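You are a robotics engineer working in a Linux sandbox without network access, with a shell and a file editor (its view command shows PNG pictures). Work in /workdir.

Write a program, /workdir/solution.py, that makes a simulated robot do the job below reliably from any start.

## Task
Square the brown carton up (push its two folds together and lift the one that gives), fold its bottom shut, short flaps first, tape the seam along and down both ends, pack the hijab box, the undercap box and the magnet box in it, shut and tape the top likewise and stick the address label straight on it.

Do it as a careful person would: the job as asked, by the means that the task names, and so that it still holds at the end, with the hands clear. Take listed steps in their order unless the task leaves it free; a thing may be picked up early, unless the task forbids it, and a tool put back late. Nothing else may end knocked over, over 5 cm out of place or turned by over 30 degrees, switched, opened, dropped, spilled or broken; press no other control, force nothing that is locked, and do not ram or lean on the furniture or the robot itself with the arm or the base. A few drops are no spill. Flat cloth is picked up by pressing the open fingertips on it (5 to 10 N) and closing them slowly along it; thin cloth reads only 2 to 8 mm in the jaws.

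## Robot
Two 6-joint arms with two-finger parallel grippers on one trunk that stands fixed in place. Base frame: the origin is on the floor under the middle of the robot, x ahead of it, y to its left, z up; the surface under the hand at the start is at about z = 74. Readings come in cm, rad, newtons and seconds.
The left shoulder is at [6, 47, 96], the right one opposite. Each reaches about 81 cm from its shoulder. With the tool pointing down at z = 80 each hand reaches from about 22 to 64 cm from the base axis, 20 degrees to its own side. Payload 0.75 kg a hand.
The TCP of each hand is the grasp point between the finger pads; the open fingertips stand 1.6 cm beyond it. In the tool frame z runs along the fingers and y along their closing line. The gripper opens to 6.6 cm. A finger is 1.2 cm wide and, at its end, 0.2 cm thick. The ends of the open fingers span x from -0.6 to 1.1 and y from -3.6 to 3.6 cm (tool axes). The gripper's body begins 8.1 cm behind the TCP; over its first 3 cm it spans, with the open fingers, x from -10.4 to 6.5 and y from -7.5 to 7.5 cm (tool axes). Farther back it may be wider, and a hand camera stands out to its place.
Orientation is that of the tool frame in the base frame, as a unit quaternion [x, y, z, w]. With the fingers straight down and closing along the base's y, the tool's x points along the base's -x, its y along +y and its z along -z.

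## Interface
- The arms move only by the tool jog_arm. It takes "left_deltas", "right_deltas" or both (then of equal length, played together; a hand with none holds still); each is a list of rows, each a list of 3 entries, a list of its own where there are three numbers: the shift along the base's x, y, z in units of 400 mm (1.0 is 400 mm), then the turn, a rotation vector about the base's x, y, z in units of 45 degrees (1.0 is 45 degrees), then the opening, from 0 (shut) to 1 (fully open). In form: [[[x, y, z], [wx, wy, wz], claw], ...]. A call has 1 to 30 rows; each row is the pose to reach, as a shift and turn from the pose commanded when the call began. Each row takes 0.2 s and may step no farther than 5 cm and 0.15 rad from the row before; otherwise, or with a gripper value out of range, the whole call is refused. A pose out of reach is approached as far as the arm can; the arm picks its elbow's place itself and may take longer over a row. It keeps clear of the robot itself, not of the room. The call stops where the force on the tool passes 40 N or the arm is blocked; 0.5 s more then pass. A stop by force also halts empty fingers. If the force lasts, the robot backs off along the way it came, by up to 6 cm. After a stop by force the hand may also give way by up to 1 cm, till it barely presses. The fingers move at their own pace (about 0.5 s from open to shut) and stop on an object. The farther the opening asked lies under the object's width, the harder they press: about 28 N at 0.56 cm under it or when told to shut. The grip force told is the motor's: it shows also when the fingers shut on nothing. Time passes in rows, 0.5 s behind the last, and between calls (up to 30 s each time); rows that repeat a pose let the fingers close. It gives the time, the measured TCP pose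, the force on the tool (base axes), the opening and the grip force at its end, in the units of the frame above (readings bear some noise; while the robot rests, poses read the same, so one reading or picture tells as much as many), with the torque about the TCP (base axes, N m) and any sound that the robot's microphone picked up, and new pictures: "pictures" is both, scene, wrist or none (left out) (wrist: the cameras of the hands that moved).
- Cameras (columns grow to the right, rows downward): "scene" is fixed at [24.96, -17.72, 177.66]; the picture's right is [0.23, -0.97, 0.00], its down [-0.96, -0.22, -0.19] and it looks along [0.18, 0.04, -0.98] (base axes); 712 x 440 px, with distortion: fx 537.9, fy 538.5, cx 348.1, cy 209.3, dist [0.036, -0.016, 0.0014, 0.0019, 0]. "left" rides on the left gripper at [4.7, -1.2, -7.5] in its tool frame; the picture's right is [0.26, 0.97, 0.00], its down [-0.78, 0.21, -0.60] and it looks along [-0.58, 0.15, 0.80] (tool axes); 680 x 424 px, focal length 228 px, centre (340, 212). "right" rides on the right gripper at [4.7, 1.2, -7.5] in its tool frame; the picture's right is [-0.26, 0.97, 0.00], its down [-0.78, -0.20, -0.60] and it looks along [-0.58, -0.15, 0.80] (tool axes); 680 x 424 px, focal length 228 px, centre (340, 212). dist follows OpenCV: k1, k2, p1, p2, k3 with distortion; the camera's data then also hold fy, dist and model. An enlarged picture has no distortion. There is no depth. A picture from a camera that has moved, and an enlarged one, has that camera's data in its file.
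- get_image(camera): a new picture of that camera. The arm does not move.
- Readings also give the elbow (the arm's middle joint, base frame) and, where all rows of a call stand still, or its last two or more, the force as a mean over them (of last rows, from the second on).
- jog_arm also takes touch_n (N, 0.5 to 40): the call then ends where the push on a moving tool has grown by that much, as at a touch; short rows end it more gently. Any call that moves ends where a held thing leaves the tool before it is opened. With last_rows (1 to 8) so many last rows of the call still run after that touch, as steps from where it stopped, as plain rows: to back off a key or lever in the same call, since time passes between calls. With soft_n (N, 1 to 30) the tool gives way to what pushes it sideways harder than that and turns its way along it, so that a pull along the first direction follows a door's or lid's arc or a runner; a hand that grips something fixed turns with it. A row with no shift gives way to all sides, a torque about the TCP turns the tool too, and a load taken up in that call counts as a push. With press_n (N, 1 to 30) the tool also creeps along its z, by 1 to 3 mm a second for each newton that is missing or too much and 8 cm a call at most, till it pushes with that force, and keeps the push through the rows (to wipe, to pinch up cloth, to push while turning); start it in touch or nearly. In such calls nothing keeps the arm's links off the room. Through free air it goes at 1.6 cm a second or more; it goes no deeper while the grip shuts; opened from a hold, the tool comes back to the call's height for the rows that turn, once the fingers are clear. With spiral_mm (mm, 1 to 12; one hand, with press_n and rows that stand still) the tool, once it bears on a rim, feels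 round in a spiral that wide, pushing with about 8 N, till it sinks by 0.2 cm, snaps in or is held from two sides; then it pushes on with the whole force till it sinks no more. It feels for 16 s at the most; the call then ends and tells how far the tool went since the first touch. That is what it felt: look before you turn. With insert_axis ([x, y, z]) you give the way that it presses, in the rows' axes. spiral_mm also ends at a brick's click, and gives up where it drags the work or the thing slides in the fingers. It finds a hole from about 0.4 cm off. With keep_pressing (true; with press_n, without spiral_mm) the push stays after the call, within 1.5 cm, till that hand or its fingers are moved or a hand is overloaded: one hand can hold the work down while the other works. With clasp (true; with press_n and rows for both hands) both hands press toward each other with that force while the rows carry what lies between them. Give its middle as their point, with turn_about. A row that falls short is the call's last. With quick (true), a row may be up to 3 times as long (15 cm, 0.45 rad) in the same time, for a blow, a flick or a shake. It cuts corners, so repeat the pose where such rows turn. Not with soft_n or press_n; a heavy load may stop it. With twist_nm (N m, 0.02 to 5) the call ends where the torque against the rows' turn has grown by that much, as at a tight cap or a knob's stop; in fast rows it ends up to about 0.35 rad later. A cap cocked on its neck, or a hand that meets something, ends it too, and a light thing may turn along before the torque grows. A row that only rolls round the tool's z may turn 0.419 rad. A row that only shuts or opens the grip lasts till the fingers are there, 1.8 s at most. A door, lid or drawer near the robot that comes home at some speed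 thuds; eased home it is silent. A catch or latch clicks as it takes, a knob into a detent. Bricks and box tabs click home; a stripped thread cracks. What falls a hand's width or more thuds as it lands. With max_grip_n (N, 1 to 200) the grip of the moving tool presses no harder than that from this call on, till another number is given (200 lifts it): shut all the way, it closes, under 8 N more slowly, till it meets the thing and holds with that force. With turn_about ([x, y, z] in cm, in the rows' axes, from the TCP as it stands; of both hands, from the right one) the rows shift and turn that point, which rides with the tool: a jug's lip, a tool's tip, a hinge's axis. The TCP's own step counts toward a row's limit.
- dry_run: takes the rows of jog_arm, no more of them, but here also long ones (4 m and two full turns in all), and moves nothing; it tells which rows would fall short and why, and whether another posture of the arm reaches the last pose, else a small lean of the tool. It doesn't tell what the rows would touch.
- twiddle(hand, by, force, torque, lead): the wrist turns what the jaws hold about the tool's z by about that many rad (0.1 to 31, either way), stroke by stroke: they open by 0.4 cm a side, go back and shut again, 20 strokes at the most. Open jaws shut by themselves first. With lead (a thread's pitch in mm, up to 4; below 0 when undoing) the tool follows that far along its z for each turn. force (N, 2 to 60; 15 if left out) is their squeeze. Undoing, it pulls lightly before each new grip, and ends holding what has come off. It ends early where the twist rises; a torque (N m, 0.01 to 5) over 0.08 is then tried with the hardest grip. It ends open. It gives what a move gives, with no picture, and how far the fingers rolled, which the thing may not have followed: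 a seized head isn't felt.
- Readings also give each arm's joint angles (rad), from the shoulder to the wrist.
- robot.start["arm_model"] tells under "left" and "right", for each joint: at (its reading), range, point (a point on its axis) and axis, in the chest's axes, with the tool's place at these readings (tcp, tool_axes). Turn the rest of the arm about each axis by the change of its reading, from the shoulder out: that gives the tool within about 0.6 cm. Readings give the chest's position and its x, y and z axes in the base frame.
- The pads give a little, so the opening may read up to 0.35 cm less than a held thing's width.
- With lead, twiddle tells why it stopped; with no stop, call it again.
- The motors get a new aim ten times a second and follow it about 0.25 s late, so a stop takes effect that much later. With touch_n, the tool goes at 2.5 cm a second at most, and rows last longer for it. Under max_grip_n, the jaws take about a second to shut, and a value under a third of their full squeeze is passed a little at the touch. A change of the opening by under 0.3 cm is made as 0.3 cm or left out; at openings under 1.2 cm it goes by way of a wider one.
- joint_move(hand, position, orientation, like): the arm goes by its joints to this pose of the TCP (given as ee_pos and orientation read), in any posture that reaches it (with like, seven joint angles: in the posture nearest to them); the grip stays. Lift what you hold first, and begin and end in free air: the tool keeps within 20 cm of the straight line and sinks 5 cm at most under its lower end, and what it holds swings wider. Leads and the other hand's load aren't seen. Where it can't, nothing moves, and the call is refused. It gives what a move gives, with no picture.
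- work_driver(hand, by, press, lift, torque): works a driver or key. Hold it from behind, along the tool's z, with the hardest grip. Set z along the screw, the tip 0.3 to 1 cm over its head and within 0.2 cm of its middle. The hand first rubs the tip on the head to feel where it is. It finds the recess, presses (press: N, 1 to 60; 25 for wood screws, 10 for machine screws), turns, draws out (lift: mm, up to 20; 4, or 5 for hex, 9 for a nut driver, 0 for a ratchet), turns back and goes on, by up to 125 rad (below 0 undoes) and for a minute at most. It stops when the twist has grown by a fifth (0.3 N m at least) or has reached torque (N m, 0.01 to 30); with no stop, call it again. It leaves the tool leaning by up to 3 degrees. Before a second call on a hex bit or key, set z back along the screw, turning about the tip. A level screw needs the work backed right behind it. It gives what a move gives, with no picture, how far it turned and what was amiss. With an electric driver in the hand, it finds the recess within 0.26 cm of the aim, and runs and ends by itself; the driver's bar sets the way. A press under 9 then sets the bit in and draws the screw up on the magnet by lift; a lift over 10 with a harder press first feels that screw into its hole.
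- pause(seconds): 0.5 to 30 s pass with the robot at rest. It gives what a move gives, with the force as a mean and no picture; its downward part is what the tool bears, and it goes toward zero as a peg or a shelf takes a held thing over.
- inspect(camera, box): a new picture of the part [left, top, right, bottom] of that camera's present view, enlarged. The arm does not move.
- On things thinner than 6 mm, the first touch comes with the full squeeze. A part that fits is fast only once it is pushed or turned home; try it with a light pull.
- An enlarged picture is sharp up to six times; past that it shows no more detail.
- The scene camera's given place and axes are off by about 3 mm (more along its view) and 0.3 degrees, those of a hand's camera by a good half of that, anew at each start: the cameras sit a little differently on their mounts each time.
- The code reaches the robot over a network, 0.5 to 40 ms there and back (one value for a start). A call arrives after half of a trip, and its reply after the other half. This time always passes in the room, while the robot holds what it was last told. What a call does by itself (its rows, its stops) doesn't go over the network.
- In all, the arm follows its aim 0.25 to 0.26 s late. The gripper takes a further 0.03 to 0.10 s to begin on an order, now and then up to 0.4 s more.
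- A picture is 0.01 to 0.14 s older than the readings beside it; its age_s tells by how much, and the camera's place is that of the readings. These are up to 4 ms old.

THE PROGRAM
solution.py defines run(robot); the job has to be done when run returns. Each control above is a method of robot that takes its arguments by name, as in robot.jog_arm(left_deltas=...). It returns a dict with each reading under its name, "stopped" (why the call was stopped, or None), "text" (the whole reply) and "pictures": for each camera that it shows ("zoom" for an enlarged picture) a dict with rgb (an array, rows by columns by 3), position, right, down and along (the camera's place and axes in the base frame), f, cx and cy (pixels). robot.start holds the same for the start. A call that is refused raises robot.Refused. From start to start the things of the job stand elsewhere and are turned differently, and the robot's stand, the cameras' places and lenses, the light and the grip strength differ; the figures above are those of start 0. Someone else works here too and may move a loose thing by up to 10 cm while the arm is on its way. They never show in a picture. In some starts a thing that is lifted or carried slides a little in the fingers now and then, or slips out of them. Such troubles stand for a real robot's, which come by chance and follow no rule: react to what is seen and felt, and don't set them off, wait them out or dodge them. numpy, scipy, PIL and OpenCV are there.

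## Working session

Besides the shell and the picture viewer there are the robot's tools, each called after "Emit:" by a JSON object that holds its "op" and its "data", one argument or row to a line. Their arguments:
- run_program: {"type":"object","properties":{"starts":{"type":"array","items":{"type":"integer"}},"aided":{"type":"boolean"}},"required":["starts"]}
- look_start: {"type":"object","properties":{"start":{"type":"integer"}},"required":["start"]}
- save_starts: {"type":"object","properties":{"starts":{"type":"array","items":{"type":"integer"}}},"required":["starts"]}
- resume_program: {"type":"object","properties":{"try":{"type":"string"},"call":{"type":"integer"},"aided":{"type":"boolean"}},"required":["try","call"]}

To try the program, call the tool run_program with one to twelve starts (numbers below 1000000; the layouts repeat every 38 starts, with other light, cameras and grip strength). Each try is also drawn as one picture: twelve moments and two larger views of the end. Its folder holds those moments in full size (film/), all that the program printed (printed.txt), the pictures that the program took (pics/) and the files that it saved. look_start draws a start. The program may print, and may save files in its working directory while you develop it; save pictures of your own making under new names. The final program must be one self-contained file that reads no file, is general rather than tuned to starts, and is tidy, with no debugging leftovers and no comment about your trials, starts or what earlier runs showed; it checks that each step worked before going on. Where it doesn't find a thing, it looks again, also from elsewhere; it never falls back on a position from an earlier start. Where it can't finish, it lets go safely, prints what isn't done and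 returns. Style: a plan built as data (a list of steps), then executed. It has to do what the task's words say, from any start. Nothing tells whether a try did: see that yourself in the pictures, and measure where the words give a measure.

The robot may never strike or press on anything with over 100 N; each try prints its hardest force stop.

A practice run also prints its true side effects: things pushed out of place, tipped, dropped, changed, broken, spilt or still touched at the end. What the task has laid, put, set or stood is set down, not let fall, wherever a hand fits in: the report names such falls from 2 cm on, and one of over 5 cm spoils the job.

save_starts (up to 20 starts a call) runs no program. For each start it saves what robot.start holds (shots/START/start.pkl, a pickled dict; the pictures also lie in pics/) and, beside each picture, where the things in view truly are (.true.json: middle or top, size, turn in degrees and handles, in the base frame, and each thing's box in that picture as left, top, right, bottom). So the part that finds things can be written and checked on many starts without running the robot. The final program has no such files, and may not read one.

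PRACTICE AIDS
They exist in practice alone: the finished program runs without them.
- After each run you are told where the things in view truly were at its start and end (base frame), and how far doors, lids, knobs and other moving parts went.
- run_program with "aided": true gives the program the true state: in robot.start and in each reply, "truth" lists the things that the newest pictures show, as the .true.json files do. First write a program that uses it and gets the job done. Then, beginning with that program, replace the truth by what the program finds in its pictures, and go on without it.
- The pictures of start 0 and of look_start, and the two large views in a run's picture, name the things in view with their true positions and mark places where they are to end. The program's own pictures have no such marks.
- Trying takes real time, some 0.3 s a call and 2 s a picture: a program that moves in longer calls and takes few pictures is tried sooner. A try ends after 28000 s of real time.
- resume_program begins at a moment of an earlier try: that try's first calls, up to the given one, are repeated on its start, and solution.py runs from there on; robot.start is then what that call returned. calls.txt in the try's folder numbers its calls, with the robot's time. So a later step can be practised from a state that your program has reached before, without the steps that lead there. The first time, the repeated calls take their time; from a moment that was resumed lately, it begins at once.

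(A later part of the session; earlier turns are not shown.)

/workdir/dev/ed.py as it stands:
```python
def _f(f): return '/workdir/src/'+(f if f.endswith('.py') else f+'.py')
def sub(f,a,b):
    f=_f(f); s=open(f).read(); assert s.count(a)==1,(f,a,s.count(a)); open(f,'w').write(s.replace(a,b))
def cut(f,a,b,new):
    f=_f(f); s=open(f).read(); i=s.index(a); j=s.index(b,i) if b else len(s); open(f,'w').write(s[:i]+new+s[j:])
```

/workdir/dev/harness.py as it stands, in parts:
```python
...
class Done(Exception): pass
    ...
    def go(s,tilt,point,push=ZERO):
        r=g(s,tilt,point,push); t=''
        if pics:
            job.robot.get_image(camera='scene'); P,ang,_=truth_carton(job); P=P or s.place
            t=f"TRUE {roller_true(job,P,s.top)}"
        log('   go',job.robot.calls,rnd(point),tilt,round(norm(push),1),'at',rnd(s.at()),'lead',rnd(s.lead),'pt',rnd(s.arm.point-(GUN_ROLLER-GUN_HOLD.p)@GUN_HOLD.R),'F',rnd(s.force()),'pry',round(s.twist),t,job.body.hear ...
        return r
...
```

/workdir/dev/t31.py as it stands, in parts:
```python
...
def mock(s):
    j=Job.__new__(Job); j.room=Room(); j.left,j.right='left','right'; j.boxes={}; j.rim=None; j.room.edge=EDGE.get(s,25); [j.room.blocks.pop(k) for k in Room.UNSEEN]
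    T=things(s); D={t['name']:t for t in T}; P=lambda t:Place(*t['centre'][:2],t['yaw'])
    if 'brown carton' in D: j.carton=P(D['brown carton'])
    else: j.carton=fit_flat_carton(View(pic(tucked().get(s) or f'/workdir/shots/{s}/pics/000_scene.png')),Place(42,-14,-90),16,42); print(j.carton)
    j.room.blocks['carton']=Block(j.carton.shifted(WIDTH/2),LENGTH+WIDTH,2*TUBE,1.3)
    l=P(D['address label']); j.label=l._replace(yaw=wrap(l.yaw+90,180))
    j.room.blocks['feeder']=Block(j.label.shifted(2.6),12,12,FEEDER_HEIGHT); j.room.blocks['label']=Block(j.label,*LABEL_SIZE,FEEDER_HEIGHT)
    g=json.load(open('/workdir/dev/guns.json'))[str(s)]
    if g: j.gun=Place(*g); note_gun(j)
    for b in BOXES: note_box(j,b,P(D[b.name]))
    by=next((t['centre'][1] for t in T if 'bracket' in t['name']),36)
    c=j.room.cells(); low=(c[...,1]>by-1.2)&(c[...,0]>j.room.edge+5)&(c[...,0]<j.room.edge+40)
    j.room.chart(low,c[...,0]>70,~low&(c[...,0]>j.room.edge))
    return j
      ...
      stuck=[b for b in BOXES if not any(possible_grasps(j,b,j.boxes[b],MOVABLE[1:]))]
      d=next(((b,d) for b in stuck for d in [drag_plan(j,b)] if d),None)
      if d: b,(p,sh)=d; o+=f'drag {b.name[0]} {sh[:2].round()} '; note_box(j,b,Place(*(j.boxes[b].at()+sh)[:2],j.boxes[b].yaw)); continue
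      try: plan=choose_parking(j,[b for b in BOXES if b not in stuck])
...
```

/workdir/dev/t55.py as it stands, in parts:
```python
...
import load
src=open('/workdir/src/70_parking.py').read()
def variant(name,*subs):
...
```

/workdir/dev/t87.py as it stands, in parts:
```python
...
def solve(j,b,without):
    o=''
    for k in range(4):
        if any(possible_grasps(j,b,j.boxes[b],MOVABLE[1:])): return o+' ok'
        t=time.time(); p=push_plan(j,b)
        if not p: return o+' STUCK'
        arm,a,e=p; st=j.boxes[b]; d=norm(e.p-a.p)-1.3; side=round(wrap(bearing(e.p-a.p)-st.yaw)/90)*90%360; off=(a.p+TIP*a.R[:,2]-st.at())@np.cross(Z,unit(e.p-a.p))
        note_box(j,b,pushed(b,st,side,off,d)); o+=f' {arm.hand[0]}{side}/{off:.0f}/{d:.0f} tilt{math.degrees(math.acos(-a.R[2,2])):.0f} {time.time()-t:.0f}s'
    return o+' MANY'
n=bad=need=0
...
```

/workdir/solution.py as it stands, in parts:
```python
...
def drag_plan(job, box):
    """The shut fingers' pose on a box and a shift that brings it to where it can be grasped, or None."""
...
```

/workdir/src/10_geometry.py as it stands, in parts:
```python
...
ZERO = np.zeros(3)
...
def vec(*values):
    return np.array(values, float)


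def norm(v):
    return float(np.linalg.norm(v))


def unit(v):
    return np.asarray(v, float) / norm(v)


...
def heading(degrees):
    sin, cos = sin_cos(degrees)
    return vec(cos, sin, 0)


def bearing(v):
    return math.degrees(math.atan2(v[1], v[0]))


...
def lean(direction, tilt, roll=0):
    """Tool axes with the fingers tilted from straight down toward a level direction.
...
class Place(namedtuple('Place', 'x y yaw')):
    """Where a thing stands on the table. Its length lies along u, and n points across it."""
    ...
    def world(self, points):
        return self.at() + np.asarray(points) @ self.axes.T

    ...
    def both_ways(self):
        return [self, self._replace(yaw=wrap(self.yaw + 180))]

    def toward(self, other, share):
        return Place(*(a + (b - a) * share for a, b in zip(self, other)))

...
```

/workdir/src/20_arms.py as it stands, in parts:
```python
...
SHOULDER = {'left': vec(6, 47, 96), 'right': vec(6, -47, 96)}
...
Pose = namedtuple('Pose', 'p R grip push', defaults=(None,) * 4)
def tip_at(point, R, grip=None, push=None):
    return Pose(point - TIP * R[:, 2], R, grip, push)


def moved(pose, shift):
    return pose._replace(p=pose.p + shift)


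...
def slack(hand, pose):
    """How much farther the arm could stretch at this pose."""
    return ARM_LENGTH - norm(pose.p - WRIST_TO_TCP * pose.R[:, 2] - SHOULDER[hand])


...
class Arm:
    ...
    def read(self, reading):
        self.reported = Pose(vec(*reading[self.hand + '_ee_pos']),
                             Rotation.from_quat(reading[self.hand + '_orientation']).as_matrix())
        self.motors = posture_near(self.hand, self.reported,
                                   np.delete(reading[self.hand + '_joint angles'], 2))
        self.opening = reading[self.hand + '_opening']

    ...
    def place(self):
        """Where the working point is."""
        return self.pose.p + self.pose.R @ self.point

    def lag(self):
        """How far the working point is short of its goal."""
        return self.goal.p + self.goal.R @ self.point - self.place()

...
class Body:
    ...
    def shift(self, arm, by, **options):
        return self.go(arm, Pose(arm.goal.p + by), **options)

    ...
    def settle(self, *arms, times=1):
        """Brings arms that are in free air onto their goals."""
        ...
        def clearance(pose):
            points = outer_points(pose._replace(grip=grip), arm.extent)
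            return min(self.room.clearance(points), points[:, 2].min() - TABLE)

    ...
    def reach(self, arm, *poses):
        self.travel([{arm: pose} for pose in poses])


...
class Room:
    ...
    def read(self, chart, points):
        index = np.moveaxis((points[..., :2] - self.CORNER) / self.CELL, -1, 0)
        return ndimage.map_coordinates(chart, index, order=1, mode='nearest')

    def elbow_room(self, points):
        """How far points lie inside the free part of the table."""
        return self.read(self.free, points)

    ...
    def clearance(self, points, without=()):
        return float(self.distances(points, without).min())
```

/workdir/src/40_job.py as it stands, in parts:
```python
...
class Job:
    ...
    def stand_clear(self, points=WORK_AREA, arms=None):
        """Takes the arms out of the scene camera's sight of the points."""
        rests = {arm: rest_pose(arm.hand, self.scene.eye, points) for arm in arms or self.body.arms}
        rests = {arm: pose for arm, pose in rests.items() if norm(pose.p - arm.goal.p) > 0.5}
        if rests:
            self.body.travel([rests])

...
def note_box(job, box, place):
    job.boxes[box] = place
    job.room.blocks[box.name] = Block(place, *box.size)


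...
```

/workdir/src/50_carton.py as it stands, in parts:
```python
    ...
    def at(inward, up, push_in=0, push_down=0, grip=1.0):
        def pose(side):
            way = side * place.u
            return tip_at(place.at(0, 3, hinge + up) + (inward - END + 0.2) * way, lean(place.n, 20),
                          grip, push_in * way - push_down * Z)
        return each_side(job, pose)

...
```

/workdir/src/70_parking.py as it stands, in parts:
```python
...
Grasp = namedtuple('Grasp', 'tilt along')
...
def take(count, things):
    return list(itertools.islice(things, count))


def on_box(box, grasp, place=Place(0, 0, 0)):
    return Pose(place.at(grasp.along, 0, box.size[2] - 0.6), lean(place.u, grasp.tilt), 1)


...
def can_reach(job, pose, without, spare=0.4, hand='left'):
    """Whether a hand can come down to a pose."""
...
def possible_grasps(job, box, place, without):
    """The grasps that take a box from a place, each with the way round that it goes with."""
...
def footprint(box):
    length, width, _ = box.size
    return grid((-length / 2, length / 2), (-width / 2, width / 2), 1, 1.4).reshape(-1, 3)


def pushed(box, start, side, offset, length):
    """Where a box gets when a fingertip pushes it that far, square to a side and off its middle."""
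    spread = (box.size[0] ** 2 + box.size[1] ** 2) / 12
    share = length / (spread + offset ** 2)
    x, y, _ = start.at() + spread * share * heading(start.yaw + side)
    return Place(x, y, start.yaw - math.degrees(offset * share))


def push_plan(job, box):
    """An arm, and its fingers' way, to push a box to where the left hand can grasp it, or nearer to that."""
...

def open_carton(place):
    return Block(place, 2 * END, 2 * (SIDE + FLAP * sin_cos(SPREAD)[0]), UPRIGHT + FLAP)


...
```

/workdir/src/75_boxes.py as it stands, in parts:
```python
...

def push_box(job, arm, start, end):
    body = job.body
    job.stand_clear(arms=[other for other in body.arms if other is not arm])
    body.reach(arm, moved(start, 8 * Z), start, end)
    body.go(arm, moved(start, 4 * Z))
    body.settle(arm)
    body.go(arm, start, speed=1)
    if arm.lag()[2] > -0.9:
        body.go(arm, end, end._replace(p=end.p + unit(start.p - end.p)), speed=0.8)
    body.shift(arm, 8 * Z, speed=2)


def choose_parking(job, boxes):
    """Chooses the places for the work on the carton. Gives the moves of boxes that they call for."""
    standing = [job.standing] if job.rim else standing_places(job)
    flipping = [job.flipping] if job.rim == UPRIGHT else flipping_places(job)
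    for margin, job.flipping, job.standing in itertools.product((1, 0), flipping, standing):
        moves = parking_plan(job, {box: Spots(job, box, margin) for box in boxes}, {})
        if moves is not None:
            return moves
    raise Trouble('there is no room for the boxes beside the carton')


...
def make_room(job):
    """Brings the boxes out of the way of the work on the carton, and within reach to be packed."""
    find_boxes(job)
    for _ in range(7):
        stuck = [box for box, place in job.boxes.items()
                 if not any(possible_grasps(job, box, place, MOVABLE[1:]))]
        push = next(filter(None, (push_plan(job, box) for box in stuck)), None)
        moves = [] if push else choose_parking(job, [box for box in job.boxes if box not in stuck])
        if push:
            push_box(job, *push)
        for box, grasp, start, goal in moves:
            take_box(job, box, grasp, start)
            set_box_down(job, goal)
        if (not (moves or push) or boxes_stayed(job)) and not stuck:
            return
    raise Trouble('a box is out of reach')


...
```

View /workdir/v/a.png

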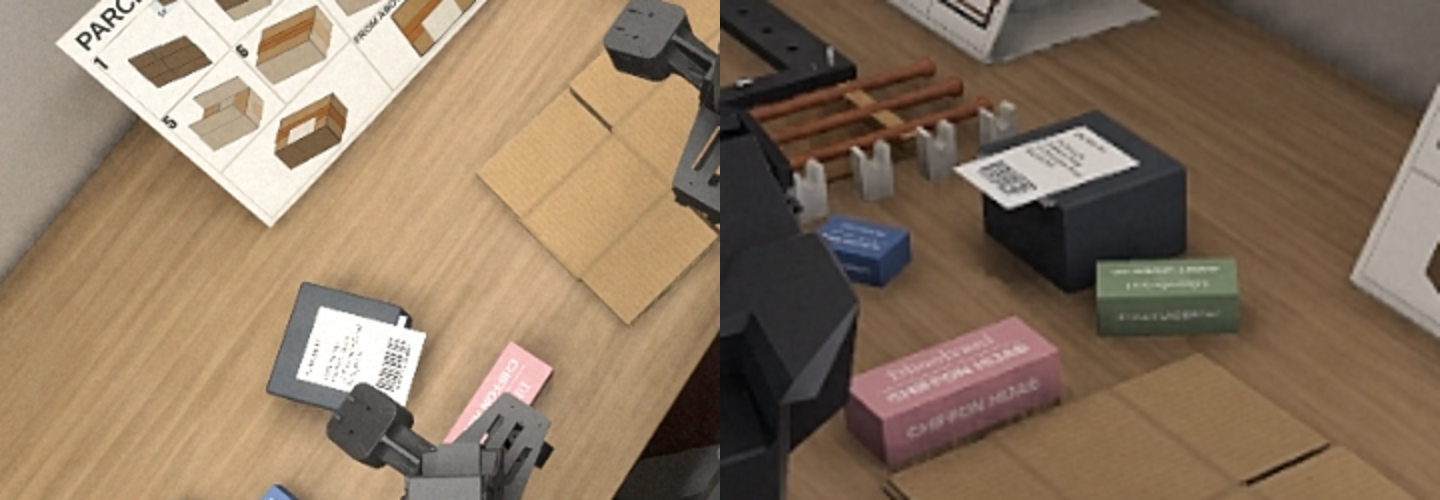

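```bash
cd /workdir/dev; python - <<'E'
from ed import *
cut('70_parking','def pushed(','def open_carton(','''# Where the fingertip begins, its shift, how hard it presses down, and where that brings the box.
Nudge = namedtuple('Nudge', 'tip shift press end')


def nudges(box, start):
    """The ways for a fingertip to move a box: by pushing against a side, or by bearing on its top."""
    length, width, height = box.size
    spread = (length ** 2 + width ** 2) / 12
    for distance, side in itertools.product((2, 4, 7, 10), (0, 90, 180, 270)):
        way, half = heading(start.yaw + side), (width if side % 180 else length) / 2
        for offset in length * vec(-0.35, -0.15, 0, 0.15, 0.35) if side % 180 and distance < 5 else (0,):
            share = distance / (spread + offset ** 2)
            x, y, _ = start.at() + spread * share * way
            yield Nudge(start.at(up=1.2) + offset * np.cross(Z, way) - (half + 1.8) * way, (distance + 1.3) * way,
                        0, Place(x, y, start.yaw - math.degrees(offset * share)))
    for distance, way in itertools.product((4, 7, 10, 13), map(heading, range(0, 360, 20))):
        x, y, _ = start.at() + distance * way
        yield Nudge(start.at((length / 2 - 1.3) * way @ start.u, 0, height), distance * way,
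                    6, Place(x, y, start.yaw))


def nudging_plan(job, box):
    """An arm, its pose and a nudge that bring a box within the left hand's grasp, or nearer to it."""
    def ease(place):
        return (len(take(6, possible_grasps(job, box, place, [box.name])))
                + min(10, max(slack('left', on_box(box, Grasp(28, 0), way)) for way in place.both_ways())))

    start, options = job.boxes[box], []
    for nudge in nudges(box, start):
        swept = np.vstack([start.toward(nudge.end, share).world(footprint(box)) for share in (0.3, 0.6, 1)])
        if job.room.clearance(swept, [box.name]) > 0.6 and job.room.elbow_room(swept).min() > 0.5:
            options.append((ease(nudge.end) - norm(nudge.shift) / 6 - nudge.press / 2, nudge))
    least = ease(start) - 3
    for _, nudge in sorted((option for option in options if option[0] > least), key=lambda option: -option[0]):
        tilts, touched = ((12, 24, 35), [box.name]) if nudge.press else ((15, 30, 45, 58), [])
        for tilt, arm, swing, roll in itertools.product(tilts, job.body.arms, (0, 25, -25, 50, -50), (0, 90, -90)):
            pose = tip_at(nudge.tip, lean(heading(bearing(nudge.tip - SHOULDER[arm.hand]) + swing), tilt, roll), 0)
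            if (can_reach(job, pose, touched, hand=arm.hand)
                    and can_reach(job, moved(pose, nudge.shift), [box.name], hand=arm.hand)):
                return arm, pose, nudge
    return None


''')
cut('75_boxes','def push_box(','def choose_parking(','''def nudge_box(job, arm, pose, nudge):
    body, end, way = job.body, moved(pose, nudge.shift), unit(nudge.shift)
    job.stand_clear(arms=[other for other in body.arms if other is not arm])
    body.reach(arm, moved(pose, 8 * Z), pose, end)
    body.go(arm, moved(pose, 4 * Z))
    body.settle(arm)
    body.go(arm, pose, speed=1)
    if arm.lag()[2] > -0.9:
        body.go(arm, Pose(push=-nudge.press * Z), end._replace(push=-nudge.press * Z + 2 * way), speed=0.8)
    body.go(arm, Pose(push=ZERO), Pose(arm.goal.p + 8 * Z - way), speed=2)


''')
sub('75_boxes','push = next(filter(None, (push_plan(job, box) for box in stuck)), None)','nudging = next(filter(None, (nudging_plan(job, box) for box in stuck)), None)')
sub('75_boxes','''moves = [] if push else''','''moves = [] if nudging else''')
sub('75_boxes','''        if push:
            push_box(job, *push)
''','''        if nudging:
            nudge_box(job, *nudging)
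''')
sub('75_boxes','(moves or push)','(moves or nudging)')
s=open('t87.py').read()
s=s.replace('push_plan','nudging_plan')
a=s.index('        arm,a,e=p'); b=s.index("    return o+' MANY'")
s=s[:a]+"""        arm,a,e=p; note_box(j,b,e.end); o+=f' {arm.hand[0]} {"drag" if e.press else "push"}{np.round(e.shift[:2])} tilt{math.degrees(math.acos(-a.R[2,2])):.0f} {time.time()-t:.0f}s'
"""+s[b:]
open('t87.py','w').write(s)
s=open('t31.py').read().replace('; print(j.carton)','').replace("d=next(((b,d) for b in stuck for d in [drag_plan(j,b)] if d),None)","d=next(((b,d) for b in stuck for d in [nudging_plan(j,b)] if d),None)").replace("b,(p,sh)=d; o+=f'drag {b.name[0]} {sh[:2].round()} '; note_box(j,b,Place(*(j.boxes[b].at()+sh)[:2],j.boxes[b].yaw))","b,(_,p,nu)=d; o+=f'nudge {b.name[0]} {nu.shift[:2].round()} '; note_box(j,b,nu.end)").replace("j.boxes={};","j.boxes={}; j.body=type('B',(),{'arms':[type('A',(),{'hand':h}) for h in('left','right')]});")
open('t31.py','w').write(s)
E
cd ..; timeout 550 python dev/t87.py 0 & timeout 550 python dev/t87.py 1 > /tmp/o1; wait; cat /tmp/o1
```

```text
0 hij [48. -4.  1.]  r push[-0.  5.] tilt15 1s ok
9 mag [  49.    5. -105.]  l drag[-3.  6.] tilt12 1s ok
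12 mag [ 55.   6. -96.]  l drag[-9. -3.] tilt24 1s ok
15 und [ 63.   6. 146.]  l drag[-7.  2.] tilt35 0s l drag[-5.  4.] tilt12 0s ok
16 hij [42. -8.  8.]  r push[-1.  8.] tilt15 1s ok
31 hij [  54.    0. -172.]  r push[-1.  5.] tilt30 0s ok
37 mag [52. 20. -4.]  l drag[-3. -3.] tilt12 2s ok
114 7 0
12 mag [ 64.   9. -96.]  STUCK
130 15 1
```

```bash
cd /workdir; ls; wc -l src/*.py; cat build.py; cat dev/full.py; cat sm; cat lg
```

```text
build.py
dev
gl
lg
pics
runs
shots
sm
solution.py
src
src_bak1
src_bak2
src_bak3
src_bak4
src_bak5
src_bak6
src_bak7
src_bak8
src_bak9
start0
v
   119 src/10_geometry.py
   479 src/20_arms.py
   282 src/30_sight.py
   172 src/35_things.py
   289 src/40_job.py
   524 src/50_carton.py
   356 src/60_tape.py
   182 src/70_parking.py
   211 src/75_boxes.py
   126 src/80_label.py
    78 src/90_plan.py
  2818 total
#!/usr/bin/env python3
"""build.py final | dev FILE"""
import sys,glob
src='\n\n'.join(open(f).read().rstrip('\n')+'\n' for f in sorted(glob.glob('/workdir/src/[0-9]*.py')))
if sys.argv[1]=='dev':
    src+='\n\n'+open('/workdir/dev/harness.py').read()+'\n\n'+open(sys.argv[2]).read()
open('/workdir/solution.py','w').write(src); compile(src,'solution.py','exec'); print(len(src.split('\n')),'lines')
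def run(robot):
    job=Job(Proxy(robot)); trace_roller(job,False); go_on(job)
#!/bin/bash
# sm run : compact summary of all starts of a run
for d in /workdir/runs/$1*; do echo "$(basename $d): $(grep -c . $d/log.txt) lines; $(grep '^END' $d/log.txt | cut -c1-80)"; grep -E '^(XX|>>)|!!' $d/log.txt | grep -Ev 'heard: (rip|snap)$' | awk '/^>>/{s=$2" "$(NF-2);next}{print "  [" s "] " $0}' | sed -E "s/; the commanded pose is now the measured one//g; s/ \(the readings are from after the stop\)//g; s/the force on the tool passed its limit at 40 N/F40/g; s/'//g; s/ +/ /g" | cut -c1-${2:-150} | head -${3:-12}; done
#!/bin/bash
# lg [run-prefix] [width] : log of the newest (or named) run
d=$(ls -d /workdir/runs/${1:-}* | tail -1); echo $d; cat $d/log.txt | grep -v "^== saved" | grep -Ev '^ +!! call [0-9]+ +heard: (rip)$' | sed -E "s/; the commanded pose is now the measured one//g; s/ \(the readings are from after the stop\)//g; s/the force on the tool passed its limit at 40 N/F40/g; s/'//g; s/\.0\b//g; s/, / /g; s/fit_standing_carton/stand/; s/fit_lying_carton/lying/; s/fit_flat_carton/flat/; s/ \w+: 0\b//g; s/ [0-9.]+s$//; s/ 0?[0-9]+:[0-9]+:[0-9]+$//" | cut -c1-${2:-170}
```

```bash
cd /workdir; cp -r src src_bak10; python build.py dev dev/full.py
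```

```text
3017 lines
```

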